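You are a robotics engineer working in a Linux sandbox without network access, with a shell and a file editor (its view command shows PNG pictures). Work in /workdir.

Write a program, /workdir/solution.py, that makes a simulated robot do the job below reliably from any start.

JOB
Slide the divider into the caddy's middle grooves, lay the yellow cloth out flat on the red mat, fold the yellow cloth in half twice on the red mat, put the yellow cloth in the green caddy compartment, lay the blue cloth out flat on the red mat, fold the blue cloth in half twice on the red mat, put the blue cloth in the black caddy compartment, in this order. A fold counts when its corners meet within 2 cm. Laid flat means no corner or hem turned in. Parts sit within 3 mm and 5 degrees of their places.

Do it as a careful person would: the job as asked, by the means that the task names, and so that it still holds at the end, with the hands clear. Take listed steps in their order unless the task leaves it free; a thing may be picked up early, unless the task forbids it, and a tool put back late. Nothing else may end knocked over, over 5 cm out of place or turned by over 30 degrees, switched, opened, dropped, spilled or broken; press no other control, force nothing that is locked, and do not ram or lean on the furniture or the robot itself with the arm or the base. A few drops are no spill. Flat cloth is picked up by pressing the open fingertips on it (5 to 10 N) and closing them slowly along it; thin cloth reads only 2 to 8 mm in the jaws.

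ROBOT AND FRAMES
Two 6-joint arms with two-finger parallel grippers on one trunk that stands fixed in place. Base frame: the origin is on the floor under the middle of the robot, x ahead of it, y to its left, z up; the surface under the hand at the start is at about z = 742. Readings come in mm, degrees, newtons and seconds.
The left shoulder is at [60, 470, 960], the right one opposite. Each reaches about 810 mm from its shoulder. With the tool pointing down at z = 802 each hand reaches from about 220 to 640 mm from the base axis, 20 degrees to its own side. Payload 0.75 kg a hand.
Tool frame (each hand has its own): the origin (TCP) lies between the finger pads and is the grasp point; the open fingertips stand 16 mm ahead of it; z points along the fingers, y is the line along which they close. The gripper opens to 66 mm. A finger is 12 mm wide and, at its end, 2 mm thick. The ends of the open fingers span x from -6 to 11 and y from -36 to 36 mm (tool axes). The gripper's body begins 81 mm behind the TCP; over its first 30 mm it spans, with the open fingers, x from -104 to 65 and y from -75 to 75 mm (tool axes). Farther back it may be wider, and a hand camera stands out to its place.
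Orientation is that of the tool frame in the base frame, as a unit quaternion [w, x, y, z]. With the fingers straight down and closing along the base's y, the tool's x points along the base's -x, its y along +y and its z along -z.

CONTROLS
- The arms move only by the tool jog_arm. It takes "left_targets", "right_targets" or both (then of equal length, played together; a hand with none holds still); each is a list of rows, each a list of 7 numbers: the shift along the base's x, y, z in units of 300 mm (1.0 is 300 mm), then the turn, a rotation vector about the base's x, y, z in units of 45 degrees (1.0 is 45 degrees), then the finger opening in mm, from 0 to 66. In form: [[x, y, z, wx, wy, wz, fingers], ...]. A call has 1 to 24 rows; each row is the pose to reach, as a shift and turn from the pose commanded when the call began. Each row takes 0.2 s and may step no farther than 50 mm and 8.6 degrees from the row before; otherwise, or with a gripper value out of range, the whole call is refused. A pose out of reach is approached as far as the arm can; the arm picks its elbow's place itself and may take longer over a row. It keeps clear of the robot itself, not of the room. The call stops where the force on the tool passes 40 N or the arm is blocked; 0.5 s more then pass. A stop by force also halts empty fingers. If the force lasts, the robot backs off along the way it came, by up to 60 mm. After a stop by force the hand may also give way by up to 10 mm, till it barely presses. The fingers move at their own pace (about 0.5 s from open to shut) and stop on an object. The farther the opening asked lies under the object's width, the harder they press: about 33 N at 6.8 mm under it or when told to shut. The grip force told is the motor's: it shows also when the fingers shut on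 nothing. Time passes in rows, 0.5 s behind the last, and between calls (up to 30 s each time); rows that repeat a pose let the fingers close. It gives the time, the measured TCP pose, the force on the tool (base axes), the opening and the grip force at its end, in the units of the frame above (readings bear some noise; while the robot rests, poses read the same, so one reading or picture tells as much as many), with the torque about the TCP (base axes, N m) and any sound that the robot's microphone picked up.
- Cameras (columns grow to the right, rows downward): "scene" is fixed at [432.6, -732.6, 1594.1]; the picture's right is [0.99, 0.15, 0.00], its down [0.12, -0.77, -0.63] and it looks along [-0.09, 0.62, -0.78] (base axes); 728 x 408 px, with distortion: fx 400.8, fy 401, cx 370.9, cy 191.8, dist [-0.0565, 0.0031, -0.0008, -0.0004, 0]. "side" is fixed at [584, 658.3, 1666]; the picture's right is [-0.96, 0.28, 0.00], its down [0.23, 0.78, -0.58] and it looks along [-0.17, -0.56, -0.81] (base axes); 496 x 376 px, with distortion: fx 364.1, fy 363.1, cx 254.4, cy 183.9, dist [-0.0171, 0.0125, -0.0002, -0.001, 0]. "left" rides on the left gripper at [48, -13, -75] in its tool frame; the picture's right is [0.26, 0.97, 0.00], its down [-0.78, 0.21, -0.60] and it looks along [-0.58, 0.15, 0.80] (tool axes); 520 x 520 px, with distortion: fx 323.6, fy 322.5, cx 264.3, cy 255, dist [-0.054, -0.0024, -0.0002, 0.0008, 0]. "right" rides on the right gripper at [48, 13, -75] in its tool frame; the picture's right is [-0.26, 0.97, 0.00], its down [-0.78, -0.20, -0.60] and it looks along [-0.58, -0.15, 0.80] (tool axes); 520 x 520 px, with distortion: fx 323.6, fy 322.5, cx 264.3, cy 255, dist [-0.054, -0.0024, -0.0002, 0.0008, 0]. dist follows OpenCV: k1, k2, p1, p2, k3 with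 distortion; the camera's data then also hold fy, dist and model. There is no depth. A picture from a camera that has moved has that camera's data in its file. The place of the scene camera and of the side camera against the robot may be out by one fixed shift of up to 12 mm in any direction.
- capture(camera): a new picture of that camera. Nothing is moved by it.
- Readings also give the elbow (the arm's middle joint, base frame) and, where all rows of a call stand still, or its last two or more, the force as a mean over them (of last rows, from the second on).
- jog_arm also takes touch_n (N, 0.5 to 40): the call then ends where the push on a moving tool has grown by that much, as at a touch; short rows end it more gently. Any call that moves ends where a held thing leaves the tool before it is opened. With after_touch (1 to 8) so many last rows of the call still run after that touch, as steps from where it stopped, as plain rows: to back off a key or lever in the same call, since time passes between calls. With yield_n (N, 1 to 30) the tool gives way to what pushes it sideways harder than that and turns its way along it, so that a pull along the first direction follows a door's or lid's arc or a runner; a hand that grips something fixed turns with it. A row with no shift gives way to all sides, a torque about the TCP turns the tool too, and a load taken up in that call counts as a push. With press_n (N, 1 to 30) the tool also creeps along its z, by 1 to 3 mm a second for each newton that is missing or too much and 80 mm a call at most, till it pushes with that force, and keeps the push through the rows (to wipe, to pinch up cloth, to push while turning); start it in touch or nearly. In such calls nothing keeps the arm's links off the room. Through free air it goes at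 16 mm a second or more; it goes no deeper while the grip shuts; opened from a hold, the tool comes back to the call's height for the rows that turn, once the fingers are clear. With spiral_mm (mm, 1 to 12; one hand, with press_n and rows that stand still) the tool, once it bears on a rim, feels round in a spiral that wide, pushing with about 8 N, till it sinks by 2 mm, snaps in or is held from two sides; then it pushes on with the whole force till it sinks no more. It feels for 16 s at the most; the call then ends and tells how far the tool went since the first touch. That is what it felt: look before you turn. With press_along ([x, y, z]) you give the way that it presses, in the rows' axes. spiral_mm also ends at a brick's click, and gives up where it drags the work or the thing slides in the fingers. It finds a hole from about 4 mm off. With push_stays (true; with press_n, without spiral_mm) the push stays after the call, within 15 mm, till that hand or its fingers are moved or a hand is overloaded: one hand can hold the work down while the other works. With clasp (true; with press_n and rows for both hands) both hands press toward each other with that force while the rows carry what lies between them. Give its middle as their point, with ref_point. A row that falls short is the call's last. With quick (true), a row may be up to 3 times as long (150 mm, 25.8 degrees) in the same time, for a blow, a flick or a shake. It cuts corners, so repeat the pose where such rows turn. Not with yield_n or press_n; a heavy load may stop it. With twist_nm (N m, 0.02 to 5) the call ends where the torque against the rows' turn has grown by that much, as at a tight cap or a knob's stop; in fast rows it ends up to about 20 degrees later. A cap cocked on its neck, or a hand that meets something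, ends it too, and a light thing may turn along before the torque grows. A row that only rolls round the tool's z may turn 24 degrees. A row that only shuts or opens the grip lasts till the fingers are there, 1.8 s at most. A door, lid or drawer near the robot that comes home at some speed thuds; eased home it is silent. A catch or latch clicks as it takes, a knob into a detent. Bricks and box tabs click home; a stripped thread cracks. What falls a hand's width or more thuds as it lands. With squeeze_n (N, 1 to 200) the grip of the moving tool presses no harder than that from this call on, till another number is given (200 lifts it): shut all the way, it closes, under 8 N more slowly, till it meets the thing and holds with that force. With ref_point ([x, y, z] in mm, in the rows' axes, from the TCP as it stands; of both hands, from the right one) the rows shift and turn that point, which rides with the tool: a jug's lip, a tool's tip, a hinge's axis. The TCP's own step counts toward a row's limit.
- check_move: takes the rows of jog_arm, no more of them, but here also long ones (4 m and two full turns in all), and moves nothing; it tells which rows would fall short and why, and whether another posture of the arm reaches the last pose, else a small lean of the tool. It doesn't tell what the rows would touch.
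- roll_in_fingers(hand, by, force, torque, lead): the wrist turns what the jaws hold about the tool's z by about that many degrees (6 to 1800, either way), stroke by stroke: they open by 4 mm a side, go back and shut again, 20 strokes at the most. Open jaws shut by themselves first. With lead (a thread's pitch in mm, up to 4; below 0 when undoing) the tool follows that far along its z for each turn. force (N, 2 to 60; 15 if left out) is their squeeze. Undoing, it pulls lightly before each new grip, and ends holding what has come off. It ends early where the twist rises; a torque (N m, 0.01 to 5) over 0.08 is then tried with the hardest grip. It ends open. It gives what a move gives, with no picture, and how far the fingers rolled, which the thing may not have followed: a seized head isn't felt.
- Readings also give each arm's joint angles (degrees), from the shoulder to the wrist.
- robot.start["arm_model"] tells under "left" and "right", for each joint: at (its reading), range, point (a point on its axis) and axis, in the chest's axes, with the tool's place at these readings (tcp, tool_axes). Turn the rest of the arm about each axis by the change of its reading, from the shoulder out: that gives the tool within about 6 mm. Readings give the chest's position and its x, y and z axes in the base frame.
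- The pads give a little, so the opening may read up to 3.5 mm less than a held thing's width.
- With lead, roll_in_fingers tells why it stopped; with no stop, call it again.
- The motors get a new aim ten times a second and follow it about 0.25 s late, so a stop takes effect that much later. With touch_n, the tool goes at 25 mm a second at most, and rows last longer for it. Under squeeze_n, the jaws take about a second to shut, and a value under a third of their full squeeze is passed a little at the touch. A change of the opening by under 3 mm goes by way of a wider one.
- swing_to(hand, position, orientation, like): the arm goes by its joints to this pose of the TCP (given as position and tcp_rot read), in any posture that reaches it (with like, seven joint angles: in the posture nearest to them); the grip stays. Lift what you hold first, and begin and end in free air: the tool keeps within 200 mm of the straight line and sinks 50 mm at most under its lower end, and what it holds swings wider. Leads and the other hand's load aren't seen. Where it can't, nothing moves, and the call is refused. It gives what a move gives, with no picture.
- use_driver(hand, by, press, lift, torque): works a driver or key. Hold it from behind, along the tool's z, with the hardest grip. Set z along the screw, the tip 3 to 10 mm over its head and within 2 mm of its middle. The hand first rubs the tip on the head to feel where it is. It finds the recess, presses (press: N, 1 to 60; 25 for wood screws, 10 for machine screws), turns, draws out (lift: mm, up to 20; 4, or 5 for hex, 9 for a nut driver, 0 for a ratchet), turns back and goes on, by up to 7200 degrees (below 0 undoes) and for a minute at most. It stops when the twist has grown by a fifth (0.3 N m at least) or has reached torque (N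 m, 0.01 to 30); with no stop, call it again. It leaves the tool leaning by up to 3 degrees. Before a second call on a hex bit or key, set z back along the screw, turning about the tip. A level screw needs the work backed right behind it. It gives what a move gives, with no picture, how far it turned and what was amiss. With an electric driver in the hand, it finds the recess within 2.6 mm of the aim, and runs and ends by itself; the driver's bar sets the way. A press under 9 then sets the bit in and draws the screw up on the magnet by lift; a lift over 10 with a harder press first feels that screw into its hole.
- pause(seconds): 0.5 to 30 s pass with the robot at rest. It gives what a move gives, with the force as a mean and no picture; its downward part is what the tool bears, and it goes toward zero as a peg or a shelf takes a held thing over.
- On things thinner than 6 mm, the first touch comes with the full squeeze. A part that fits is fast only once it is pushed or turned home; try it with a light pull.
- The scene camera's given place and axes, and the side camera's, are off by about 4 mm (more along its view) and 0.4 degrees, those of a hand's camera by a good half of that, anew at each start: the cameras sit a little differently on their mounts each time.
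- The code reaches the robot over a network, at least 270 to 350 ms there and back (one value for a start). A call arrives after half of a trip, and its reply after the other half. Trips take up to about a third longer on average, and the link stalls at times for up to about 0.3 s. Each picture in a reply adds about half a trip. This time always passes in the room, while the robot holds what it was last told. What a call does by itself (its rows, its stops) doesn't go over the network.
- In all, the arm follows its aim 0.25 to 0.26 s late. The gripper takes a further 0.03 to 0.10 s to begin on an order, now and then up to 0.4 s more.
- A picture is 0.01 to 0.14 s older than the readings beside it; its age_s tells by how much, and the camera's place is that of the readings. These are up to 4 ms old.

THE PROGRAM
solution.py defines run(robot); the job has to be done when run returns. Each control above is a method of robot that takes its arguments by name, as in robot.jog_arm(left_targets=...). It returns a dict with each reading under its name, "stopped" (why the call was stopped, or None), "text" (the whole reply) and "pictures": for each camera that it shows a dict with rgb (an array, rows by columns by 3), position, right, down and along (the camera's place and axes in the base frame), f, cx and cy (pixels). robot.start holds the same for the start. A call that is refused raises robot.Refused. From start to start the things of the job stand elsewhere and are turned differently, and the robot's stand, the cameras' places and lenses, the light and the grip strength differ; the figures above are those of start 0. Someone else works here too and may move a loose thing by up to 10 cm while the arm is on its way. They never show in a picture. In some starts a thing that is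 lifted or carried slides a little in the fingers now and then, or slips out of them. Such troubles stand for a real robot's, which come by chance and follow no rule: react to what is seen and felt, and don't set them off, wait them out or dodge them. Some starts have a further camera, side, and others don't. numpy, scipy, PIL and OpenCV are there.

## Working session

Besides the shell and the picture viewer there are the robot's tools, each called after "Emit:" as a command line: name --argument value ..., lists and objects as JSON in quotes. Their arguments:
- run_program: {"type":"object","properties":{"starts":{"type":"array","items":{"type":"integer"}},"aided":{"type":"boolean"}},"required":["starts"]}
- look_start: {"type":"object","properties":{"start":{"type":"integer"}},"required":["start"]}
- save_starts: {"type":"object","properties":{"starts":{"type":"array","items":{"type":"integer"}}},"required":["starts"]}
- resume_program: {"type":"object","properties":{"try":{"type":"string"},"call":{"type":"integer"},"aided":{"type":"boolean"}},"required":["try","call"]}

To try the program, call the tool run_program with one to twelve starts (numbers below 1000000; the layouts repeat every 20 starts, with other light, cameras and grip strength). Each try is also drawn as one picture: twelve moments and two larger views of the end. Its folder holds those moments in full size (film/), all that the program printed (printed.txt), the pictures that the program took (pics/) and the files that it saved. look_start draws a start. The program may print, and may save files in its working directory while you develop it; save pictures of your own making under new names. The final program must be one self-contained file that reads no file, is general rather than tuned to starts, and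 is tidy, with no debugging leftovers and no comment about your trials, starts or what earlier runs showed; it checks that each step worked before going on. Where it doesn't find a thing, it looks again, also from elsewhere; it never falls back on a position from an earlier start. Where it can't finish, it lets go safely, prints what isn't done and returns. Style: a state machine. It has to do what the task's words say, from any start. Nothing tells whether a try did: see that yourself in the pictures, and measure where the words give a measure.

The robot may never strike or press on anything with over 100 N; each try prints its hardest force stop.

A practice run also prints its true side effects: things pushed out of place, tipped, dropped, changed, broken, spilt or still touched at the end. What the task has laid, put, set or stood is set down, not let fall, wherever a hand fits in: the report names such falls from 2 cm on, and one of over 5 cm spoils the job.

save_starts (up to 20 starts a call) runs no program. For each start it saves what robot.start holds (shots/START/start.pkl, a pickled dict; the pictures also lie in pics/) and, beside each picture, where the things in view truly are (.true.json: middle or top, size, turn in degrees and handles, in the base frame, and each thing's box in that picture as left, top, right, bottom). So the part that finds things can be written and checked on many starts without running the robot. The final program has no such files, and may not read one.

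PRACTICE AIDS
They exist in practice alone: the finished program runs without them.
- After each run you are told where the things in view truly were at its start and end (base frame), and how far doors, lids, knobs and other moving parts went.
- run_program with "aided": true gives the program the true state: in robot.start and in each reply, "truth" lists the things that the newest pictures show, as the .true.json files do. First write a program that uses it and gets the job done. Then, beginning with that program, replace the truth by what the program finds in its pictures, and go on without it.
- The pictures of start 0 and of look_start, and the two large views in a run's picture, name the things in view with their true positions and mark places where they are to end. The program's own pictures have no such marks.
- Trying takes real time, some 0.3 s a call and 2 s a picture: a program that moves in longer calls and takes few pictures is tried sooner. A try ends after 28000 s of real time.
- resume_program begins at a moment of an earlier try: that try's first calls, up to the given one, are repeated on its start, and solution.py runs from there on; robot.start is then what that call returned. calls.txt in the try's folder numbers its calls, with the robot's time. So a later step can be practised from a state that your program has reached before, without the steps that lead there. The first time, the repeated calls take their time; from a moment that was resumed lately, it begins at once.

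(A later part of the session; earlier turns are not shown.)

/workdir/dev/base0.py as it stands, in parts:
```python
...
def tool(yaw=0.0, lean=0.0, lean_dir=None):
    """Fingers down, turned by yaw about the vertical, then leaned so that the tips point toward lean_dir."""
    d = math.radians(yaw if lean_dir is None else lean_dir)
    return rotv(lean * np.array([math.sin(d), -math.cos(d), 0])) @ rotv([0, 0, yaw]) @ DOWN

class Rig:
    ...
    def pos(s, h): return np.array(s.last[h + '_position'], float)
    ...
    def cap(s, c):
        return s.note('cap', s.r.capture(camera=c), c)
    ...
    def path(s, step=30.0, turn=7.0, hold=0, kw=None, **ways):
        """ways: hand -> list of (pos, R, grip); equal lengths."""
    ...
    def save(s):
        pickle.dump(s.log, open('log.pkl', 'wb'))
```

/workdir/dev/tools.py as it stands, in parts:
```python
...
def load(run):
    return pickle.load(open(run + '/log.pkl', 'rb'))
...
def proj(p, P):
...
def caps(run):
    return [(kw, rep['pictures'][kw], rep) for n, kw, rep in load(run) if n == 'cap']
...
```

View /workdir/pics/o.png

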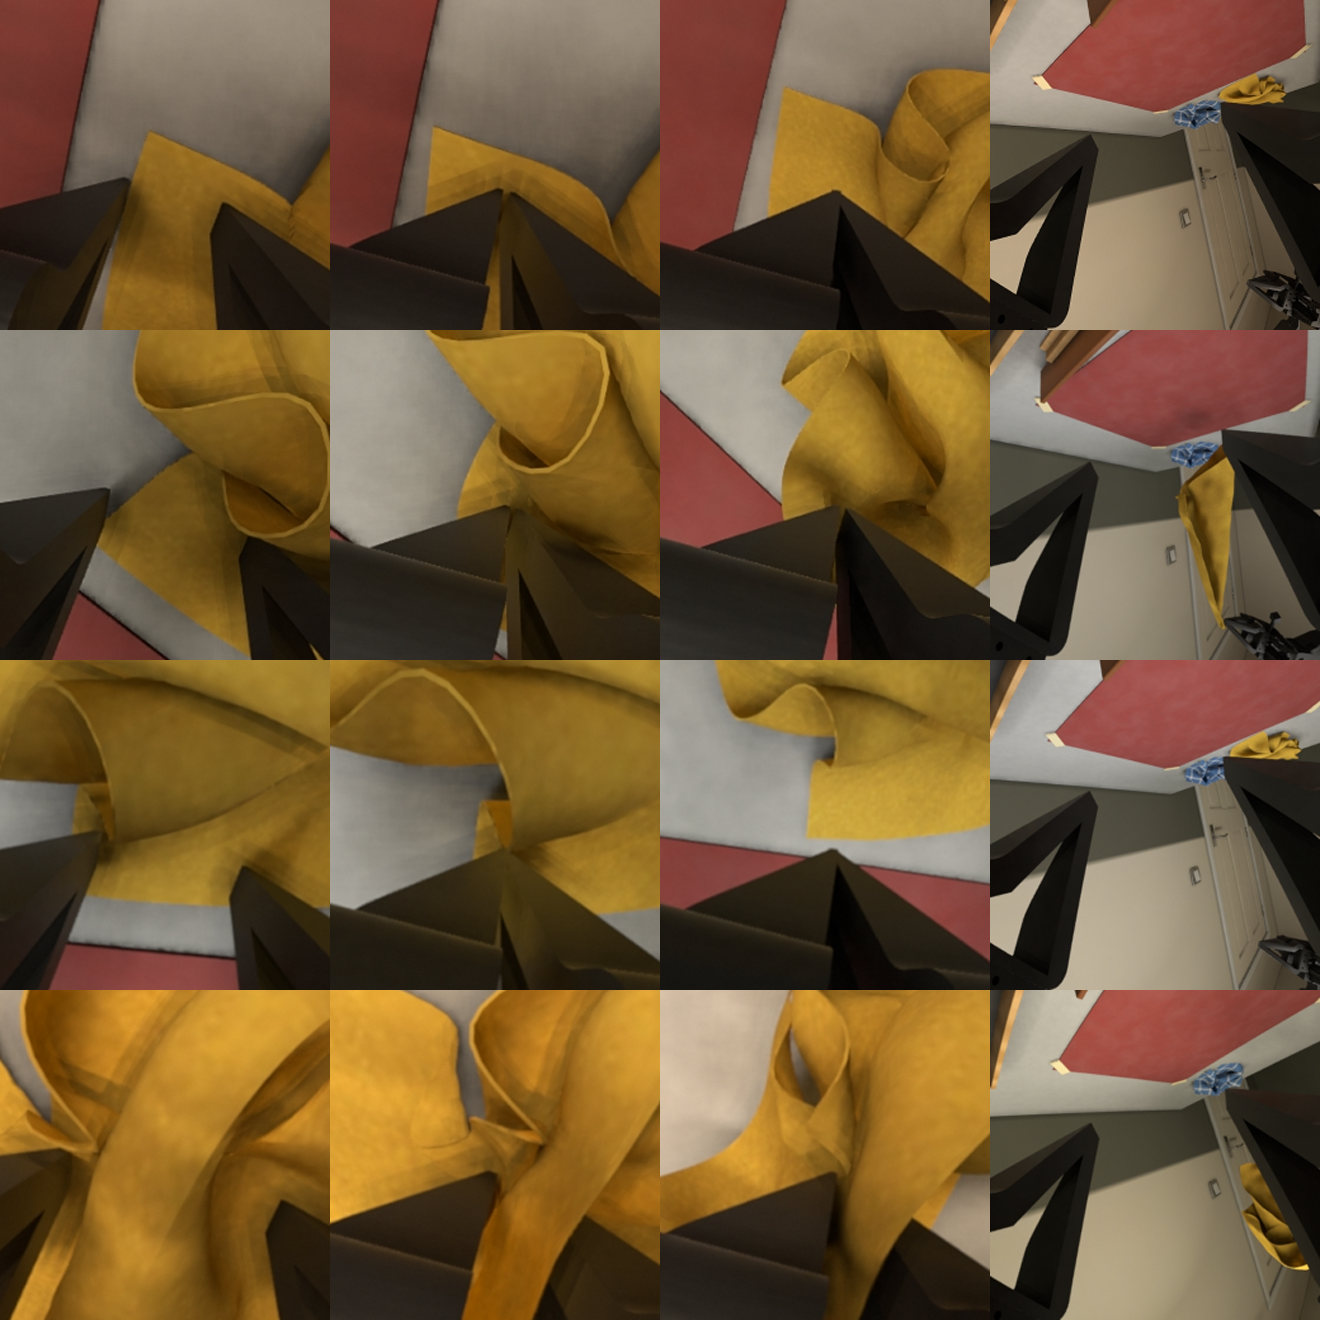

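```bash
cd /workdir
python3 - <<'EOF'
import sys; sys.path.insert(0,'dev')
from tools import *
rows={}
for i in range(20):
    s=pickle.load(open(f'shots/{i}/start.pkl','rb'))
    d={}
    for f in glob.glob(f'shots/{i}/pics/*.true.json'):
        for t in json.load(open(f))['things']: d[t['name']]=t
    m=np.array(d['red mat']['top'])
    for c,p in s['pictures'].items():
        im=cv2.blur(p['rgb'],(3,3)).astype(float)
        def samp(cx,cy,z,r=25):
            g=np.mgrid[-r:r+1:5,-r:r+1:5].reshape(2,-1).T
            uv=proj(p,np.c_[g+[cx,cy],np.full(len(g),z)])
            ok=np.isfinite(uv).all(1); uv=uv[ok].round().astype(int)
            ok=(uv[:,0]>=0)&(uv[:,0]<im.shape[1])&(uv[:,1]>=0)&(uv[:,1]<im.shape[0])
            if ok.sum()<0.7*len(g): return None
            v=np.median(im[uv[ok,1],uv[ok,0]],0)
            return v
        t=samp(m[0]+270,m[1],740)
        if t is None or t.mean()<75: continue
        for n,(x,y,z) in dict(table=(m[0]+270,m[1],740),mat=(m[0]+130,m[1],742),yellow=(*d['yellow cloth']['centre'][:2],765),blue=(*d['blue cloth']['centre'][:2],765),green=d['green caddy compartment']['top'],black=d['black caddy compartment']['top']).items():
            v=samp(x,y,z)
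            if v is None: continue
            w=v if n=='table' else v/t
            rows.setdefault(n,[]).append([np.log(w[0]/w[1]),np.log(w[2]/w[1]),w.mean()])
for n,v in rows.items():
    print(n,len(v)); print(np.percentile(v,[0,10,50,90,100],axis=0).T.round(2))
EOF
cat > dev/e4.py <<'EOF'

def run(robot):
    g = Rig(robot)
    m = [t for t in robot.start['truth'] if t['name'] == 'red mat'][0]['top'] if isinstance(robot.start['truth'], list) else None
    rng = np.random.default_rng(int(abs(robot.start['pictures']['scene']['position'][0])))
    g.path(left=[([300, 420, 1000], tool(0), 66)], right=[([300, -420, 1000], tool(0), 66)])
    for h, sg in (('left', 1), ('right', -1)):
        S = np.array([60, 470 * sg, 960.])
        n = 0
        while n < 16:
            p = np.array([m[0] + rng.uniform(-160, 170), m[1] + sg * rng.uniform(20, 190), rng.uniform(830, 960)])
            to = math.degrees(math.atan2(m[1] - p[1], m[0] - p[0]))
            rad = math.degrees(math.atan2(p[1] - S[1], p[0] - S[0]))
            yaw = to + rng.uniform(-25, 25)
            yaw = rad + (yaw - rad + 180) % 360 - 180
            if abs(yaw - rad) > 120: continue
            R = tool(yaw, rng.uniform(-5, 25), rad)
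            if np.linalg.norm(p - 200 * R[:, 2] - S) > 585: continue
            if np.linalg.norm(p[:2] - m[:2]) < 110: continue
            mid = tool(rad)
            g.path(step=45, turn=8.3, **{h: [((g.pos(h) + p) / 2 + [0, 0, 20], mid, 66), (p, R, 66)]})
            g.cap(h); n += 1
        g.path(step=45, turn=8.3, **{h: [(g.pos(h) + [0, 0, 60], tool(-30 * sg), 66), ([300, 420 * sg, 1000], tool(0), 66)]})
    g.cap('scene'); g.cap('side')
    g.save()
EOF
cat dev/base0.py dev/e4.py > solution.py; python3 -c "
import pickle
L=pickle.load(open('runs/004_start0/log.pkl','rb')); print(type(L[0][2]['truth']), L[0][2]['truth'] if not isinstance(L[0][2]['truth'],list) else len(L[0][2]['truth']))"
```

```text
table 63
[[-1.1000e-01  0.0000e+00  4.0000e-02  7.0000e-02  9.0000e-02]
 [-1.4000e-01 -1.2000e-01 -8.0000e-02 -3.0000e-02  1.0000e-02]
 [ 1.0633e+02  1.3340e+02  1.4800e+02  1.6627e+02  1.8333e+02]]
mat 63
[[ 0.03  0.09  0.7   0.71  0.72]
 [-0.21 -0.12 -0.04 -0.02 -0.01]
 [ 0.12  0.14  0.56  0.6   0.62]]
yellow 45
[[ 0.24  0.24  0.26  0.28  0.31]
 [-1.31 -1.19 -1.09 -1.04 -0.79]
 [ 0.43  0.54  0.6   0.68  0.74]]
blue 45
[[-0.31 -0.28 -0.25 -0.22 -0.16]
 [ 0.25  0.27  0.29  0.32  0.33]
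 [ 0.35  0.39  0.46  0.51  0.55]]
green 54
[[-0.35 -0.33 -0.32 -0.31 -0.3 ]
 [-0.27 -0.26 -0.25 -0.24 -0.23]
 [ 0.56  0.61  0.64  0.67  0.74]]
black 57
[[ 0.01  0.01  0.02  0.33  0.4 ]
 [-0.33 -0.24 -0.01  0.01  0.02]
 [ 0.08  0.1   0.47  0.5   0.51]]
<class 'list'> 11
```

Emit:
run_program --starts '[0,1,2,3,4,5,6,7,8,9,11,13]' --aided true

```text
start 0: the program ran to its end; ended at 145 s after 70 calls; force stops 0; side effects: none; picture: runs/005_start0/film.png
truly, at the start (base frame, mm): divider middle [337.0, -197.0, 770.0], turned 7.0 degrees; yellow cloth middle [369.0, 370.0, 761.0]; red mat top [450.0, 50.0, 742.0], turned -90.0 degrees; green caddy compartment top [347.0, -355.0, 747.0], turned -90.0 degrees; blue cloth middle [588.0, 385.0, 757.0]; black caddy compartment top [563.0, -355.0, 747.0], turned -90.0 degrees; slotted rest middle [337.0, -197.0, 749.0], turned 7.0 degrees; wooden caddy middle [455.0, -355.0, 761.0], turned -90.0 degrees
truly, at the end (base frame, mm): divider middle [337.0, -197.0, 770.0], turned 7.0 degrees; yellow cloth middle [369.0, 370.0, 761.0]; red mat top [450.0, 50.0, 742.0], turned -90.0 degrees; green caddy compartment top [347.0, -355.0, 747.0], turned -90.0 degrees; blue cloth middle [588.0, 385.0, 757.0]; black caddy compartment top [563.0, -355.0, 747.0], turned -90.0 degrees; slotted rest middle [337.0, -197.0, 749.0], turned 7.0 degrees; wooden caddy middle [455.0, -355.0, 761.0], turned -90.0 degrees

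start 1: the program ran to its end; ended at 137 s after 69 calls; force stops 0; side effects: none; picture: runs/005_start1/film.png
truly, at the start (base frame, mm): divider middle [334.0, -242.0, 770.0], turned 2.0 degrees; yellow cloth middle [319.0, 320.0, 761.0]; red mat top [400.0, 0.0, 742.0], turned -90.0 degrees; green caddy compartment top [297.0, -405.0, 747.0], turned -90.0 degrees; blue cloth middle [538.0, 335.0, 757.0]; black caddy compartment top [513.0, -405.0, 747.0], turned -90.0 degrees; slotted rest middle [334.0, -242.0, 749.0], turned 2.0 degrees
truly, at the end (base frame, mm): divider middle [334.0, -242.0, 770.0], turned 2.0 degrees; yellow cloth middle [319.0, 320.0, 761.0]; red mat top [400.0, 0.0, 742.0], turned -90.0 degrees; green caddy compartment top [297.0, -405.0, 747.0], turned -90.0 degrees; blue cloth middle [538.0, 335.0, 757.0]; black caddy compartment top [513.0, -405.0, 747.0], turned -90.0 degrees; wooden caddy middle [405.0, -405.0, 761.0], turned -90.0 degrees; slotted rest middle [334.0, -242.0, 749.0], turned 2.0 degrees; battery tea light middle [270.0, -660.0, 758.0], turned -90.0 degrees; toadstool roof middle [440.0, -715.0, 768.0], turned -90.0 degrees; house wall middle [270.0, -755.0, 771.0], turned -90.0 degrees

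start 2: the program ran to its end; ended at 139 s after 70 calls; force stops 0; side effects: none; picture: runs/005_start2/film.png
truly, at the start (base frame, mm): divider middle [328.0, -244.0, 770.0], turned 5.0 degrees; yellow cloth middle [319.0, 320.0, 761.0]; red mat top [400.0, 0.0, 742.0], turned -90.0 degrees; green caddy compartment top [297.0, -405.0, 747.0], turned -90.0 degrees; blue cloth middle [538.0, 335.0, 757.0]; black caddy compartment top [513.0, -405.0, 747.0], turned -90.0 degrees; slotted rest middle [328.0, -244.0, 749.0], turned 5.0 degrees; wooden caddy middle [405.0, -405.0, 761.0], turned -90.0 degrees
truly, at the end (base frame, mm): divider middle [328.0, -244.0, 770.0], turned 5.0 degrees; yellow cloth middle [319.0, 320.0, 761.0]; red mat top [400.0, 0.0, 742.0], turned -90.0 degrees; green caddy compartment top [297.0, -405.0, 747.0], turned -90.0 degrees; blue cloth middle [538.0, 335.0, 757.0]; black caddy compartment top [513.0, -405.0, 747.0], turned -90.0 degrees; wooden caddy middle [405.0, -405.0, 761.0], turned -90.0 degrees; slotted rest middle [328.0, -244.0, 749.0], turned 5.0 degrees; battery tea light middle [270.0, -660.0, 758.0], turned -90.0 degrees; toadstool roof middle [440.0, -715.0, 768.0], turned -90.0 degrees; house wall middle [270.0, -755.0, 771.0], turned -90.0 degrees

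start 3: the program ran to its end; ended at 136 s after 69 calls; force stops 0; side effects: none; picture: runs/005_start3/film.png
truly, at the start (base frame, mm): divider middle [308.0, -247.0, 770.0], turned -6.0 degrees; yellow cloth middle [319.0, 320.0, 761.0]; red mat top [400.0, 0.0, 742.0], turned -90.0 degrees; green caddy compartment top [297.0, -405.0, 747.0], turned -90.0 degrees; blue cloth middle [538.0, 335.0, 757.0]; black caddy compartment top [513.0, -405.0, 747.0], turned -90.0 degrees; slotted rest middle [308.0, -247.0, 749.0], turned -6.0 degrees; wooden caddy middle [405.0, -405.0, 761.0], turned -90.0 degrees
truly, at the end (base frame, mm): divider middle [308.0, -247.0, 770.0], turned -6.0 degrees; yellow cloth middle [319.0, 320.0, 761.0]; red mat top [400.0, 0.0, 742.0], turned -90.0 degrees; green caddy compartment top [297.0, -405.0, 747.0], turned -90.0 degrees; blue cloth middle [538.0, 335.0, 757.0]; black caddy compartment top [513.0, -405.0, 747.0], turned -90.0 degrees; wooden caddy middle [405.0, -405.0, 761.0], turned -90.0 degrees; slotted rest middle [308.0, -247.0, 749.0], turned -6.0 degrees; battery tea light middle [270.0, -660.0, 758.0], turned -90.0 degrees; toadstool roof middle [440.0, -715.0, 768.0], turned -90.0 degrees; house wall middle [270.0, -755.0, 771.0], turned -90.0 degrees

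start 4: the program ran to its end; ended at 135 s after 69 calls; force stops 0; side effects: none; picture: runs/005_start4/film.png
truly, at the start (base frame, mm): divider middle [459.0, -195.0, 770.0], turned 5.0 degrees; yellow cloth middle [369.0, 370.0, 761.0]; red mat top [450.0, 50.0, 742.0], turned -90.0 degrees; green caddy compartment top [347.0, -355.0, 747.0], turned -90.0 degrees; blue cloth middle [588.0, 385.0, 757.0]; black caddy compartment top [563.0, -355.0, 747.0], turned -90.0 degrees; slotted rest middle [459.0, -195.0, 749.0], turned 5.0 degrees; wooden caddy middle [455.0, -355.0, 761.0], turned -90.0 degrees
truly, at the end (base frame, mm): divider middle [459.0, -195.0, 770.0], turned 5.0 degrees; yellow cloth middle [369.0, 370.0, 761.0]; red mat top [450.0, 50.0, 742.0], turned -90.0 degrees; green caddy compartment top [347.0, -355.0, 747.0], turned -90.0 degrees; blue cloth middle [588.0, 385.0, 757.0]; black caddy compartment top [563.0, -355.0, 747.0], turned -90.0 degrees; wooden caddy middle [455.0, -355.0, 761.0], turned -90.0 degrees; battery tea light middle [320.0, -610.0, 758.0], turned -90.0 degrees; house wall middle [320.0, -705.0, 771.0], turned -90.0 degrees; slotted rest middle [459.0, -195.0, 749.0], turned 5.0 degrees; toadstool roof middle [490.0, -665.0, 768.0], turned -90.0 degrees

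start 5: the program ran to its end; ended at 145 s after 69 calls; force stops 0; side effects: none; picture: runs/005_start5/film.png
truly, at the start (base frame, mm): divider middle [311.0, -255.0, 770.0], turned 1.0 degrees; yellow cloth middle [319.0, 320.0, 761.0]; red mat top [400.0, 0.0, 742.0], turned -90.0 degrees; green caddy compartment top [297.0, -405.0, 747.0], turned -90.0 degrees; blue cloth middle [538.0, 335.0, 757.0]; black caddy compartment top [513.0, -405.0, 747.0], turned -90.0 degrees; slotted rest middle [311.0, -255.0, 749.0], turned 1.0 degrees
truly, at the end (base frame, mm): divider middle [311.0, -255.0, 770.0], turned 1.0 degrees; yellow cloth middle [319.0, 320.0, 761.0]; red mat top [400.0, 0.0, 742.0], turned -90.0 degrees; green caddy compartment top [297.0, -405.0, 747.0], turned -90.0 degrees; blue cloth middle [538.0, 335.0, 757.0]; black caddy compartment top [513.0, -405.0, 747.0], turned -90.0 degrees; wooden caddy middle [405.0, -405.0, 761.0], turned -90.0 degrees; slotted rest middle [311.0, -255.0, 749.0], turned 1.0 degrees; battery tea light middle [270.0, -660.0, 758.0], turned -90.0 degrees; toadstool roof middle [440.0, -715.0, 768.0], turned -90.0 degrees; house wall middle [270.0, -755.0, 771.0], turned -90.0 degrees

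start 6: the program ran to its end; ended at 145 s after 70 calls; force stops 0; side effects: none; picture: runs/005_start6/film.png
truly, at the start (base frame, mm): divider middle [385.0, -253.0, 770.0], turned 9.0 degrees; yellow cloth middle [319.0, 320.0, 761.0]; red mat top [400.0, 0.0, 742.0], turned -90.0 degrees; green caddy compartment top [297.0, -405.0, 747.0], turned -90.0 degrees; blue cloth middle [538.0, 335.0, 757.0]; black caddy compartment top [513.0, -405.0, 747.0], turned -90.0 degrees; slotted rest middle [385.0, -253.0, 749.0], turned 9.0 degrees; wooden caddy middle [405.0, -405.0, 761.0], turned -90.0 degrees
truly, at the end (base frame, mm): divider middle [385.0, -253.0, 770.0], turned 9.0 degrees; yellow cloth middle [319.0, 320.0, 761.0]; red mat top [400.0, 0.0, 742.0], turned -90.0 degrees; green caddy compartment top [297.0, -405.0, 747.0], turned -90.0 degrees; blue cloth middle [538.0, 335.0, 757.0]; black caddy compartment top [513.0, -405.0, 747.0], turned -90.0 degrees; wooden caddy middle [405.0, -405.0, 761.0], turned -90.0 degrees; slotted rest middle [385.0, -253.0, 749.0], turned 9.0 degrees; battery tea light middle [270.0, -660.0, 758.0], turned -90.0 degrees; toadstool roof middle [440.0, -715.0, 768.0], turned -90.0 degrees; house wall middle [270.0, -755.0, 771.0], turned -90.0 degrees

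start 7: the program ran to its end; ended at 135 s after 69 calls; force stops 0; side effects: none; picture: runs/005_start7/film.png
truly, at the start (base frame, mm): divider middle [372.0, -252.0, 770.0], turned -2.0 degrees; yellow cloth middle [319.0, 320.0, 761.0]; red mat top [400.0, 0.0, 742.0], turned -90.0 degrees; green caddy compartment top [297.0, -405.0, 747.0], turned -90.0 degrees; blue cloth middle [538.0, 335.0, 757.0]; black caddy compartment top [513.0, -405.0, 747.0], turned -90.0 degrees; slotted rest middle [372.0, -252.0, 749.0], turned -2.0 degrees; wooden caddy middle [405.0, -405.0, 761.0], turned -90.0 degrees
truly, at the end (base frame, mm): divider middle [372.0, -252.0, 770.0], turned -2.0 degrees; yellow cloth middle [319.0, 320.0, 761.0]; red mat top [400.0, 0.0, 742.0], turned -90.0 degrees; green caddy compartment top [297.0, -405.0, 747.0], turned -90.0 degrees; blue cloth middle [538.0, 335.0, 757.0]; black caddy compartment top [513.0, -405.0, 747.0], turned -90.0 degrees; wooden caddy middle [405.0, -405.0, 761.0], turned -90.0 degrees; slotted rest middle [372.0, -252.0, 749.0], turned -2.0 degrees; battery tea light middle [270.0, -660.0, 758.0], turned -90.0 degrees; toadstool roof middle [440.0, -715.0, 768.0], turned -90.0 degrees; house wall middle [270.0, -755.0, 771.0], turned -90.0 degrees

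start 8: the program ran to its end; ended at 136 s after 70 calls; force stops 0; side effects: none; picture: runs/005_start8/film.png
truly, at the start (base frame, mm): divider middle [326.0, -246.0, 770.0], turned -8.0 degrees; yellow cloth middle [319.0, 320.0, 761.0]; red mat top [400.0, 0.0, 742.0], turned -90.0 degrees; green caddy compartment top [297.0, -405.0, 747.0], turned -90.0 degrees; blue cloth middle [538.0, 335.0, 757.0]; black caddy compartment top [513.0, -405.0, 747.0], turned -90.0 degrees; slotted rest middle [326.0, -246.0, 749.0], turned -8.0 degrees; wooden caddy middle [405.0, -405.0, 761.0], turned -90.0 degrees
truly, at the end (base frame, mm): divider middle [326.0, -246.0, 770.0], turned -8.0 degrees; yellow cloth middle [319.0, 320.0, 761.0]; red mat top [400.0, 0.0, 742.0], turned -90.0 degrees; green caddy compartment top [297.0, -405.0, 747.0], turned -90.0 degrees; blue cloth middle [538.0, 335.0, 757.0]; black caddy compartment top [513.0, -405.0, 747.0], turned -90.0 degrees; wooden caddy middle [405.0, -405.0, 761.0], turned -90.0 degrees; slotted rest middle [326.0, -246.0, 749.0], turned -8.0 degrees; battery tea light middle [270.0, -660.0, 758.0], turned -90.0 degrees; toadstool roof middle [440.0, -715.0, 768.0], turned -90.0 degrees; house wall middle [270.0, -755.0, 771.0], turned -90.0 degrees

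start 9: the program ran to its end; ended at 134 s after 69 calls; force stops 0; side effects: none; picture: runs/005_start9/film.png
truly, at the start (base frame, mm): divider middle [356.0, -261.0, 770.0], turned 1.0 degrees; yellow cloth middle [319.0, 320.0, 761.0]; red mat top [400.0, 0.0, 742.0], turned -90.0 degrees; green caddy compartment top [297.0, -405.0, 747.0], turned -90.0 degrees; blue cloth middle [538.0, 335.0, 757.0]; black caddy compartment top [513.0, -405.0, 747.0], turned -90.0 degrees; slotted rest middle [356.0, -261.0, 749.0], turned 1.0 degrees; wooden caddy middle [405.0, -405.0, 761.0], turned -90.0 degrees
truly, at the end (base frame, mm): divider middle [356.0, -261.0, 770.0], turned 1.0 degrees; yellow cloth middle [319.0, 320.0, 761.0]; red mat top [400.0, 0.0, 742.0], turned -90.0 degrees; green caddy compartment top [297.0, -405.0, 747.0], turned -90.0 degrees; blue cloth middle [538.0, 335.0, 757.0]; black caddy compartment top [513.0, -405.0, 747.0], turned -90.0 degrees; wooden caddy middle [405.0, -405.0, 761.0], turned -90.0 degrees; slotted rest middle [356.0, -261.0, 749.0], turned 1.0 degrees; battery tea light middle [270.0, -660.0, 758.0], turned -90.0 degrees; toadstool roof middle [440.0, -715.0, 768.0], turned -90.0 degrees; house wall middle [270.0, -755.0, 771.0], turned -90.0 degrees

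start 11: the program ran to its end; ended at 127 s after 71 calls; force stops 0; side effects: none; picture: runs/005_start11/film.png
truly, at the start (base frame, mm): divider middle [333.0, -190.0, 770.0], turned 1.0 degrees; yellow cloth middle [369.0, 370.0, 761.0]; red mat top [450.0, 50.0, 742.0], turned -90.0 degrees; green caddy compartment top [347.0, -355.0, 747.0], turned -90.0 degrees; blue cloth middle [588.0, 385.0, 757.0]; black caddy compartment top [563.0, -355.0, 747.0], turned -90.0 degrees; slotted rest middle [333.0, -190.0, 749.0], turned 1.0 degrees; wooden caddy middle [455.0, -355.0, 761.0], turned -90.0 degrees
truly, at the end (base frame, mm): divider middle [333.0, -190.0, 770.0], turned 1.0 degrees; yellow cloth middle [369.0, 370.0, 761.0]; red mat top [450.0, 50.0, 742.0], turned -90.0 degrees; green caddy compartment top [347.0, -355.0, 747.0], turned -90.0 degrees; blue cloth middle [588.0, 385.0, 757.0]; black caddy compartment top [563.0, -355.0, 747.0], turned -90.0 degrees; slotted rest middle [333.0, -190.0, 749.0], turned 1.0 degrees; wooden caddy middle [455.0, -355.0, 761.0], turned -90.0 degrees

start 13: the program ran to its end; ended at 117 s after 69 calls; force stops 0; side effects: none; picture: runs/005_start13/film.png
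truly, at the start (base frame, mm): divider middle [336.0, -243.0, 770.0], turned 5.0 degrees; yellow cloth middle [369.0, 320.0, 761.0]; red mat top [450.0, 0.0, 742.0], turned -90.0 degrees; green caddy compartment top [347.0, -405.0, 747.0], turned -90.0 degrees; blue cloth middle [588.0, 335.0, 757.0]; black caddy compartment top [563.0, -405.0, 747.0], turned -90.0 degrees; slotted rest middle [336.0, -243.0, 749.0], turned 5.0 degrees; wooden caddy middle [455.0, -405.0, 761.0], turned -90.0 degrees
truly, at the end (base frame, mm): divider middle [336.0, -243.0, 770.0], turned 5.0 degrees; yellow cloth middle [369.0, 320.0, 761.0]; red mat top [450.0, 0.0, 742.0], turned -90.0 degrees; green caddy compartment top [347.0, -405.0, 747.0], turned -90.0 degrees; blue cloth middle [588.0, 335.0, 757.0]; black caddy compartment top [563.0, -405.0, 747.0], turned -90.0 degrees; wooden caddy middle [455.0, -405.0, 761.0], turned -90.0 degrees; slotted rest middle [336.0, -243.0, 749.0], turned 5.0 degrees; battery tea light middle [320.0, -660.0, 758.0], turned -90.0 degrees; house wall middle [320.0, -755.0, 771.0], turned -90.0 degrees; toadstool roof middle [490.0, -715.0, 768.0], turned -90.0 degrees
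```

```bash
cd /workdir; ls -la --time-style=full-iso runs/005*/log.pkl | cut -c24-; df -h /workdir | tail -1
```

```text
t 27629687 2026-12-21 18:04:57.072228295 +0000 runs/005_start0/log.pkl
t 27626550 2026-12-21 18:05:52.176230194 +0000 runs/005_start1/log.pkl
t 27631260 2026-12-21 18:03:47.264225889 +0000 runs/005_start11/log.pkl
t 27618935 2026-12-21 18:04:29.704227352 +0000 runs/005_start13/log.pkl
t 27630246 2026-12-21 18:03:58.624226280 +0000 runs/005_start2/log.pkl
t 27625163 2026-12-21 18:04:56.076228260 +0000 runs/005_start3/log.pkl
t 27625222 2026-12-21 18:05:24.620229244 +0000 runs/005_start4/log.pkl
t 27626359 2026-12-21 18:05:46.920230013 +0000 runs/005_start5/log.pkl
t 27631037 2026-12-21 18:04:22.216227094 +0000 runs/005_start6/log.pkl
t 27625530 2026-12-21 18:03:55.544226174 +0000 runs/005_start7/log.pkl
t 27627350 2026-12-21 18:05:39.024229741 +0000 runs/005_start8/log.pkl
t 27620983 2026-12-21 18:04:39.292227682 +0000 runs/005_start9/log.pkl
/dev/vda        252G  2.0G   80G   3% /
```

```bash
mkdir -p /workdir/src && cd /workdir && cat > src/a_geometry.py <<'EOF'
import math

import cv2
import numpy as np
from scipy import ndimage, optimize
from scipy.spatial.transform import Rotation

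HANDS = ("left", "right")
SIDE = {"left": 1.0, "right": -1.0}
UP = np.array([0.0, 0.0, 1.0])

TABLE_Z = 740.0
MAT_Z = 742.0
MAT_HALF = np.array([210.0, 200.0])
TIP = 16.0


# ---------------------------------------------------------------- geometry

def unit(v):
    v = np.asarray(v, float)
    return v / (np.linalg.norm(v) + 1e-12)


def length(v):
    return float(np.linalg.norm(v))


def wrap(degrees, period=360.0):
    return (degrees + period / 2) % period - period / 2


def heading(v):
    return math.degrees(math.atan2(v[1], v[0]))


def toward(degrees):
    return np.array([math.cos(math.radians(degrees)), math.sin(math.radians(degrees))])


def left_of(v):
    return np.array([-v[1], v[0]])


def at(xy, z):
    return np.array([xy[0], xy[1], z], float)


def turn(vector):
    """Rotation matrix of a rotation vector in degrees."""
    return Rotation.from_rotvec(np.asarray(vector, float), degrees=True).as_matrix()


def turn_vector(matrix):
    return Rotation.from_matrix(matrix).as_rotvec(degrees=True)


def tool(yaw=0.0, lean=0.0, lean_to=None):
    """Fingers down, the camera looking toward yaw, the fingertips leaning toward lean_to."""
    way = toward(yaw if lean_to is None else lean_to)
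    return turn([lean * way[1], -lean * way[0], 0]) @ turn([0, 0, yaw]) @ np.diag([-1.0, 1.0, -1.0])


class Frame:
    """A place and a heading on the table."""

    def __init__(self, origin, yaw):
        self.origin = np.array(origin[:2], float)
        self.yaw = float(yaw)
        self.axes = np.array([toward(yaw), toward(yaw + 90)])

    def world(self, local):
        return self.origin + np.asarray(local, float) @ self.axes

    def local(self, world):
        return (np.asarray(world, float)[..., :2] - self.origin) @ self.axes.T

    def points(self, local):
        local = np.atleast_2d(np.asarray(local, float))
        return np.c_[self.world(local[:, :2]), local[:, 2]]
EOF
cat > src/b_view.py <<'EOF'


# ---------------------------------------------------------------- pictures

class View:
    """A picture, its camera's pose, and its colours freed of the camera's cast."""

    MAT_TINT = np.array([0.70, -0.04])

    def __init__(self, picture, cast=None):
        self.rgb = np.asarray(picture["rgb"]).astype(np.float32)
        self.height, self.width = self.rgb.shape[:2]
        self.position = np.array(picture["position"], float)
        axes = np.array([picture["right"], picture["down"], picture["along"]], float)
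        self.axes = Rotation.from_matrix(axes).as_matrix()
        self.focal = np.array([picture["f"], picture.get("fy", picture["f"])], float)
        self.centre = np.array([picture["cx"], picture["cy"]], float)
        self.dist = np.array(picture.get("dist", np.zeros(5)), float)
        smooth = cv2.GaussianBlur(self.rgb, (0, 0), 0.8) + 2.0
        tint = np.log(smooth[..., [0, 2]] / smooth[..., [1]])
        mat = (tint[..., 0] > 0.48) & (np.abs(tint[..., 1] + 0.12) < 0.22) & (smooth[..., 0] > 60)
        if mat.sum() > 3000:
            cast = np.median(tint[mat], axis=0) - self.MAT_TINT
        self.cast = np.array([0.03, -0.08]) if cast is None else cast
        self.red = tint[..., 0] - self.cast[0]
        self.blue = tint[..., 1] - self.cast[1]
        self.bright = smooth.max(axis=2)
        self.balanced = self.rgb * np.exp([-self.cast[0], 0, -self.cast[1]]).astype(np.float32)

    def project(self, points):
        local = (np.atleast_2d(points) - self.position) @ self.axes.T
        depth = np.maximum(local[:, 2], 1.0)
        x, y = local[:, 0] / depth, local[:, 1] / depth
        k1, k2, p1, p2, k3 = self.dist
        r2 = np.minimum(x * x + y * y, 3.0)
        radial = 1 + r2 * (k1 + r2 * (k2 + r2 * k3))
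        u = x * radial + 2 * p1 * x * y + p2 * (r2 + 2 * x * x)
        v = y * radial + p1 * (r2 + 2 * y * y) + 2 * p2 * x * y
        pixels = np.c_[u, v] * self.focal + self.centre
        pixels[(local[:, 2] < 1.0) | (r2 >= 3.0)] = -1e4
        return pixels

    def local_rays(self, pixels):
        matrix = np.array([[self.focal[0], 0, self.centre[0]], [0, self.focal[1], self.centre[1]], [0, 0, 1]])
        flat = cv2.undistortPoints(np.asarray(pixels, float).reshape(-1, 1, 2), matrix, self.dist).reshape(-1, 2)
        return np.c_[flat, np.ones(len(flat))]

    def on_plane(self, pixels, z):
        rays = self.local_rays(pixels) @ self.axes
        reach = (z - self.position[2]) / np.minimum(rays[:, 2], -1e-3)
        return self.position[:2] + rays[:, :2] * reach[:, None]

    def inside(self, pixels, margin=0):
        return ((pixels >= margin) & (pixels <= [self.width - 1 - margin, self.height - 1 - margin])).all(axis=-1)

    def sample(self, image, pixels):
        pixels = np.asarray(pixels, float)
        return ndimage.map_coordinates(image, [pixels[..., 1], pixels[..., 0]], order=1, mode="nearest")

    def correct(self, shift, turned, pivot):
        """Move the camera with a rigid motion about a pivot."""
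        self.position = pivot + shift + turned @ (self.position - pivot)
        self.axes = self.axes @ turned.T

    def is_mat(self):
        return (self.red > 0.42) & (self.blue > -0.26) & (self.blue < 0.2) & (self.bright > 38)

    def is_table(self):
        return (np.abs(self.red) < 0.16) & (np.abs(self.blue) < 0.14) & (self.bright > 72)

    def is_cloth(self, colour):
        if colour == "yellow":
            return (self.blue < -0.55) & (self.red < 0.52) & (self.red > 0.05) & (self.bright > 35)
        return (self.blue > 0.13) & (self.red < -0.06) & (self.bright > 30)


def mat_border(view):
    """Pixels, to a fraction, where the mat ends and the bare table begins."""
    mask = cv2.morphologyEx(view.is_mat().astype(np.uint8), cv2.MORPH_OPEN, np.ones((3, 3), np.uint8))
    outlines, _ = cv2.findContours(mask, cv2.RETR_LIST, cv2.CHAIN_APPROX_NONE)
    outlines = [o[::2, 0] for o in outlines if len(o) > 40]
    if not outlines:
        return np.zeros((0, 2))
    pixels = np.vstack(outlines).astype(float)
    pixels = pixels[view.inside(pixels, 7)]
    soft = cv2.GaussianBlur(mask.astype(np.float32), (0, 0), 2.5)
    outward = -np.c_[view.sample(cv2.Sobel(soft, cv2.CV_32F, 1, 0), pixels),
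                     view.sample(cv2.Sobel(soft, cv2.CV_32F, 0, 1), pixels)]
    outward /= np.linalg.norm(outward, axis=1, keepdims=True) + 1e-9
    table = view.is_table().astype(np.float32)
    keep = (view.sample(table, pixels + 4 * outward) > 0.9) & (view.sample(table, pixels + 6 * outward) > 0.9)
    pixels, outward = pixels[keep], outward[keep]
    steps = np.arange(-3.5, 4.6, 0.5)
    green = view.sample(view.rgb[..., 1], pixels[:, None] + steps[None, :, None] * outward[:, None])
    inner, outer = green[:, :2].mean(axis=1, keepdims=True), green[:, -2:].mean(axis=1, keepdims=True)
    share = np.clip((green - inner) / np.maximum(outer - inner, 10), 0, 1)
    offset = steps[-1] + 0.25 - 0.5 * share.sum(axis=1)
    return pixels + offset[:, None] * outward


def mat_misfit(mat, position, rays):
    """Angles in degrees by which rays miss the nearest edge of the mat, and the edges' numbers."""
    camera = mat.local(position)
    misses, gaps = [], []
    for axis, sign in ((0, 1), (0, -1), (1, 1), (1, -1)):
        z = TABLE_Z if sign * camera[axis] > MAT_HALF[axis] else MAT_Z
        point = at(mat.origin + sign * MAT_HALF[axis] * mat.axes[axis], z)
        normal = unit(np.cross(at(mat.axes[1 - axis], 0), point - position))
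        spot = mat.local(position + rays * ((z - position[2]) / np.minimum(rays[:, 2], -1e-3))[:, None])
        misses.append(np.degrees(rays @ normal))
        gaps.append(np.hypot(spot[:, axis] - sign * MAT_HALF[axis],
                             np.maximum(np.abs(spot[:, 1 - axis]) - MAT_HALF[1 - axis], 0)))
    edge = np.argmin(gaps, axis=0)
    return np.array(misses)[edge, np.arange(len(rays))], edge


def fit_to_mat(view, mat, pivot, shift_sd, turn_sd):
    """The rigid motion that lays a camera's sight of the mat's edges onto the mat, with its covariance."""
    pixels = mat_border(view)
    if len(pixels) < 25:
        return None
    rays = view.local_rays(pixels) @ view.axes
    rays /= np.linalg.norm(rays, axis=1, keepdims=True)
    prior = 1 / np.r_[np.broadcast_to(shift_sd, 3), np.broadcast_to(turn_sd, 3)]

    def misses(x):
        turned = turn(x[3:])
        return mat_misfit(mat, pivot + x[:3] + turned @ (view.position - pivot), rays @ turned.T)[0]

    x = np.zeros(6)
    for scale in (4.0, 2.0, 1.0, 0.5, 0.25, 0.15, 0.15):
        miss = misses(x)
        weight = 1 / (1 + (miss / scale) ** 2) / max(scale, 0.3)
        slope = np.column_stack([(misses(x + 1e-3 * step) - miss) / 1e-3 for step in np.eye(6)])
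        slope[np.abs(slope).max(axis=1) > 5] = 0
        slope *= weight[:, None]
        information = slope.T @ slope + np.diag(prior ** 2)
        x -= np.linalg.solve(information, slope.T @ (miss * weight) + prior ** 2 * x)
    if np.mean(np.abs(misses(x)) < 0.3) < 0.5:
        return None
    return x, np.linalg.inv(information)
EOF
cat > dev/lib.py <<'EOF'
import glob
for _f in sorted(glob.glob('/workdir/src/*.py')):
    exec(compile(open(_f).read(), _f, 'exec'))
from tools import *
def qmat(q): return Rotation.from_quat([q[1], q[2], q[3], q[0]]).as_matrix()
def truth_of(i):
    d = {}
    for f in glob.glob(f'/workdir/shots/{i % 20}/pics/*.true.json'):
        for t in json.load(open(f))['things']: d[t['name']] = t
    return d
np.set_printoptions(suppress=True, precision=2, linewidth=170)
EOF
cat > dev/an1.py <<'EOF'
from lib import *
out={}
for run in sorted(glob.glob('/workdir/runs/005*')):
    i=int(run.split('start')[1]); mat=Frame(truth_of(i)['red mat']['top'],0)
    L=load(run); last=None
    for n,kw,rep in L:
        if n=='jog': last=rep
        elif kw in HANDS:
            v=View(rep['pictures'][kw]); p=np.array(last[kw+'_position'])
            f=fit_to_mat(v,mat,p,15,4)
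            if f is None: print('none'); continue
            x,C=f
            out.setdefault((i,kw),[]).append(dict(x=x,C=C,p=p,R=qmat(last[kw+'_tcp_rot']),q=np.array(last[kw+'_joint angles']),cam=v.position,axes=v.axes))
pickle.dump(out,open('/workdir/dev/cal.pkl','wb'))
for key in [(0,'left'),(0,'right')]:
    print(key)
    for d in out[key]: print(d['x'].round(1),np.sqrt(np.diag(d['C'])).round(1),d['q'].round(0))
for key in sorted(out):
    X=np.array([d['x'] for d in out[key]]); print(key,X.mean(0).round(1),X.std(0).round(1))
EOF
cd dev; time python3 an1.py
```

```text
(0, 'left')
[ 3.5  0.6  1.9 -1.7  0.2  3. ] [10.2 14.4  8.8  1.5  0.7  1.4] [ 33.  42.   0.  69.   1.  68. -69.]
[-3.2 -0.2  3.2 -2.   0.5  3.4] [7.1 1.  7.4 0.2 1.7 0.2] [ 42.  10.   0. 120.  -4.  28.   2.]
[ 2.3  0.5  4.3 -1.5  0.2  3.3] [1.5 0.2 1.  0.1 0.2 0.1] [  28.   30.    0.   81.    2.   62. -106.]
[-3.9  0.1  2.8 -1.8  0.5  3.3] [4.9 3.8 7.7 0.3 1.4 0.6] [ 50.  14.   0. 116.  -1.  33.  18.]
[ 2.4  1.   3.4 -1.9  0.9  2.9] [13.9 13.6  5.6  0.7  0.9  1.6] [ 49.  19.   0. 110.   0.  35.   5.]
[-2.6 -0.2  4.8 -1.5  0.6  3.4] [0.8 1.1 1.9 0.3 0.2 0.1] [ 49.   6.   0. 115.   1.  48. -12.]
[ 1.   2.4  3.9 -2.1  0.4  3.1] [ 3.9  3.9 11.5  1.9  0.4  0.6] [ 27.  49.   0.  52.   2.  61. -98.]
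[ 2.2  0.1  4.5 -1.3  0.1  3.3] [7.8 2.5 3.3 0.6 0.5 1.1] [ 35.  39.   0.  77.  -1.  63. -80.]
[-1.1  0.9  4.5 -1.6  0.3  3.3] [2.7 1.4 1.3 0.2 0.3 0.2] [ 43.  18.   0.  95.  -2.  60. -30.]
[ 2.2  1.1  5.1 -1.8  0.4  3.1] [2.4 1.2 1.8 0.3 0.3 0.2] [  33.   33.    0.   63.    2.   74. -108.]
[ 1.5  1.2  3.9 -1.2 -0.1  3.1] [1.4 1.  2.1 0.4 0.2 0.1] [ 30.  51.   0.  42.  -0.  91. -90.]
[-5.1  0.3  1.2 -1.2 -0.8  3. ] [4.1 6.9 9.8 0.6 1.7 1. ] [50. 28.  0. 89. -2. 70. 22.]
[ 1.1  1.1  5.  -1.4  0.2  3.3] [2.4 2.8 1.3 0.4 0.3 0.3] [ 35.  26.   0.  80.   2.  70. -76.]
[ 1.2  0.9  3.8 -1.3 -0.   3.3] [2.1 1.  2.  0.4 0.2 0.2] [ 34.  39.   0.  73.  -0.  70. -64.]
[-3.  -0.3  4.  -1.5  0.1  3.4] [2.9 1.6 3.4 0.3 0.8 0.3] [43. 25.  0. 98. -2. 51. -3.]
[ 2.2 -0.4  2.  -1.8  0.4  3.1] [ 9.1 14.1 10.5  1.6  0.8  1. ] [ 34.  36.   0.  62.   2.  73. -70.]
(0, 'right')
[-2.  -1.6  0.9 -2.1 -0.3  0.3] [1.8 1.  3.1 0.4 0.2 0.1] [ 35.  46.   0.  46.   1.  73. -79.]
[ 0.7 -1.3  2.4 -1.8 -0.7  0.9] [8.4 0.8 8.9 0.2 1.9 0.1] [52. 21.  0. 88. -2. 70. 18.]
[-1.7 -2.1  0.7 -2.  -0.4  0.4] [2.3 0.8 2.1 0.3 0.3 0.1] [ 37.  44.   0.  49.   2.  81. -52.]
[-0.8 -2.4  1.7 -2.2 -0.5  0.3] [1.4 0.4 1.1 0.2 0.2 0.1] [ 38.  48.   0.  43.   1.  93. -74.]
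[-1.  -2.6  1.3 -1.9 -0.7  0.8] [2.1 0.6 1.9 0.3 0.2 0.1] [ 46.  32.   0.  76.  -1.  73. -42.]
[-0.9 -2.3  0.9 -2.1 -0.5  0.2] [2.3 1.1 2.  0.3 0.2 0.2] [ 42.  40.   0.  48.   1.  86. -70.]
[-1.8 -2.1  0.2 -1.7 -0.5  1.2] [3.4 0.7 2.5 0.4 0.2 0.2] [ 46.  32.   0.  86.  -1.  50. -46.]
[-0.2 -1.1  1.9 -1.6 -1.   1. ] [0.7 1.2 2.1 0.2 0.3 0.2] [60. 33.  0. 82. -2. 68. 26.]
[ 0.2 -0.8  1.8 -1.7 -1.1  0.8] [2.  2.8 4.6 0.2 0.8 0.3] [60. 33.  0. 74. -0. 75. 38.]
[ 0.8 -0.9  1.5 -1.6 -0.7  1. ] [14.5  3.7 13.1  0.3  1.9  0.4] [57. 19.  0. 95.  0. 55. 35.]
[-1.5 -1.7 -0.2 -2.1 -0.2  0.6] [1.4 0.3 1.9 0.2 0.2 0.1] [  33.   45.    0.   56.    2.   62. -100.]
[-2.2 -0.6 -0.4 -1.5 -0.6  1.3] [5.4 0.7 4.1 0.2 1.1 0.1] [49. 22.  0. 99. -2. 38.  5.]
[ 1.   0.   1.6 -1.6 -1.1  0.7] [14.4  6.9 12.   0.5  1.7  0.7] [62. 26.  0. 79. -2. 70. 55.]
[-0.4 -3.1 -0.2 -1.9 -0.6  0.6] [5.6 4.3 3.8 0.9 0.5 0.7] [ 45.  39.   0.  57.   2.  71. -77.]
[ 0.3 -0.5 -1.  -1.8 -0.5  1.1] [11.5 14.4  7.1  1.2  0.6  1.6] [ 43.  47.   0.  64.  -0.  59. -64.]
[-0.6 -3.3 -0.8 -1.6 -0.5  0.8] [9.1 7.9 4.8 1.3 0.8 1.2] [ 45.  38.   0.  62.  -2.  64. -36.]
(0, 'left') [ 0.   0.6  3.6 -1.6  0.2  3.2] [2.7 0.7 1.1 0.3 0.3 0.2]
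(0, 'right') [-0.6 -1.6  0.8 -1.8 -0.6  0.7] [1.  0.9 1.  0.2 0.2 0.3]
(1, 'left') [ 3.2  4.  -0.9  4.7 -1.5 -2.7] [1.8 1.9 2.4 0.3 0.9 0.9]
(1, 'right') [ 1.4 -5.1  1.2 -0.6  1.4 -0.8] [0.9 1.2 1.3 0.2 0.2 0.1]
(2, 'left') [-0.8 -0.9  1.2  0.8 -1.4 -1.5] [1.2 0.6 0.6 0.1 0.1 0.2]
(2, 'right') [ 0.1  2.7  3.   0.5 -1.   0.2] [0.9 1.  0.8 0.1 0.1 0.1]
(3, 'left') [ 2.2 -6.  -3.1  1.3 -2.5  0.9] [2.9 1.7 2.1 0.6 0.7 0.8]
(3, 'right') [ 0.7 -7.1  1.2 -0.   2.1 -2.2] [0.8 1.7 1.2 0.5 0.1 0.3]
(4, 'left') [-0.3  2.3  3.7 -0.5  1.7  0.8] [0.7 1.8 1.3 0.3 0.1 0.3]
(4, 'right') [-1.3  6.2  1.4 -2.5 -4.2  5.5] [2.2 1.1 1.2 0.6 0.7 0.7]
(5, 'left') [-1.6 -3.3 -0.5 -0.3 -0.4 -2.1] [0.9 0.8 0.6 0.2 0.3 0.1]
(5, 'right') [-0.5  2.9 -0.8  0.7  0.9 -1.2] [2.1 1.2 0.5 0.4 0.2 0.3]
(6, 'left') [ 0.6 -3.3 -1.1  0.6 -1.7 -0. ] [1.4 1.9 1.6 0.5 0.3 0.5]
(6, 'right') [ 1.6 -2.3 -5.2 -1.9  1.6 -0.2] [3.2 1.  0.9 0.3 0.5 0.2]
(7, 'left') [-3.7 -3.3  1.2 -0.6 -1.5 -4.3] [1.5 1.1 0.7 0.5 0.5 0.1]
(7, 'right') [ 1.8  4.3  2.6 -1.4 -2.4 -0.1] [1.4 1.4 0.7 0.6 0.3 0.6]
(8, 'left') [-2.6 -6.8  2.2 -4.5  0.   5.4] [2.2 1.9 2.3 0.4 0.7 0.4]
(8, 'right') [-0.7 -2.1  4.8  1.6  2.  -1.9] [0.9 1.4 0.7 0.4 0.3 0.4]
(9, 'left') [-0.  -5.4  0.5 -0.2 -2.7 -1.6] [2.  2.9 1.2 0.6 0.2 0.5]
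(9, 'right') [-1.1 -0.1  3.  -0.3 -1.7 -0.8] [2.9 1.8 0.8 0.4 0.2 0.3]
(11, 'left') [-1.5 -5.5  3.2  1.7 -3.9 -4. ] [2.5 1.5 1.7 0.7 0.5 0.8]
(11, 'right') [-0.7  5.4  0.7  0.2 -1.7 -0.1] [1.5 2.  0.9 0.3 0.2 0.3]
(13, 'left') [-1.4  3.5  4.4 -0.3  0.4  0.3] [2.1 1.4 1.1 0.1 0.1 0.2]
(13, 'right') [-2.1 -3.9  2.7 -1.3 -0.9 -0.3] [2.1 1.7 1.5 0.2 0.3 0.2]
real	0m37.776s
user	0m36.215s
sys	0m0.726s
```

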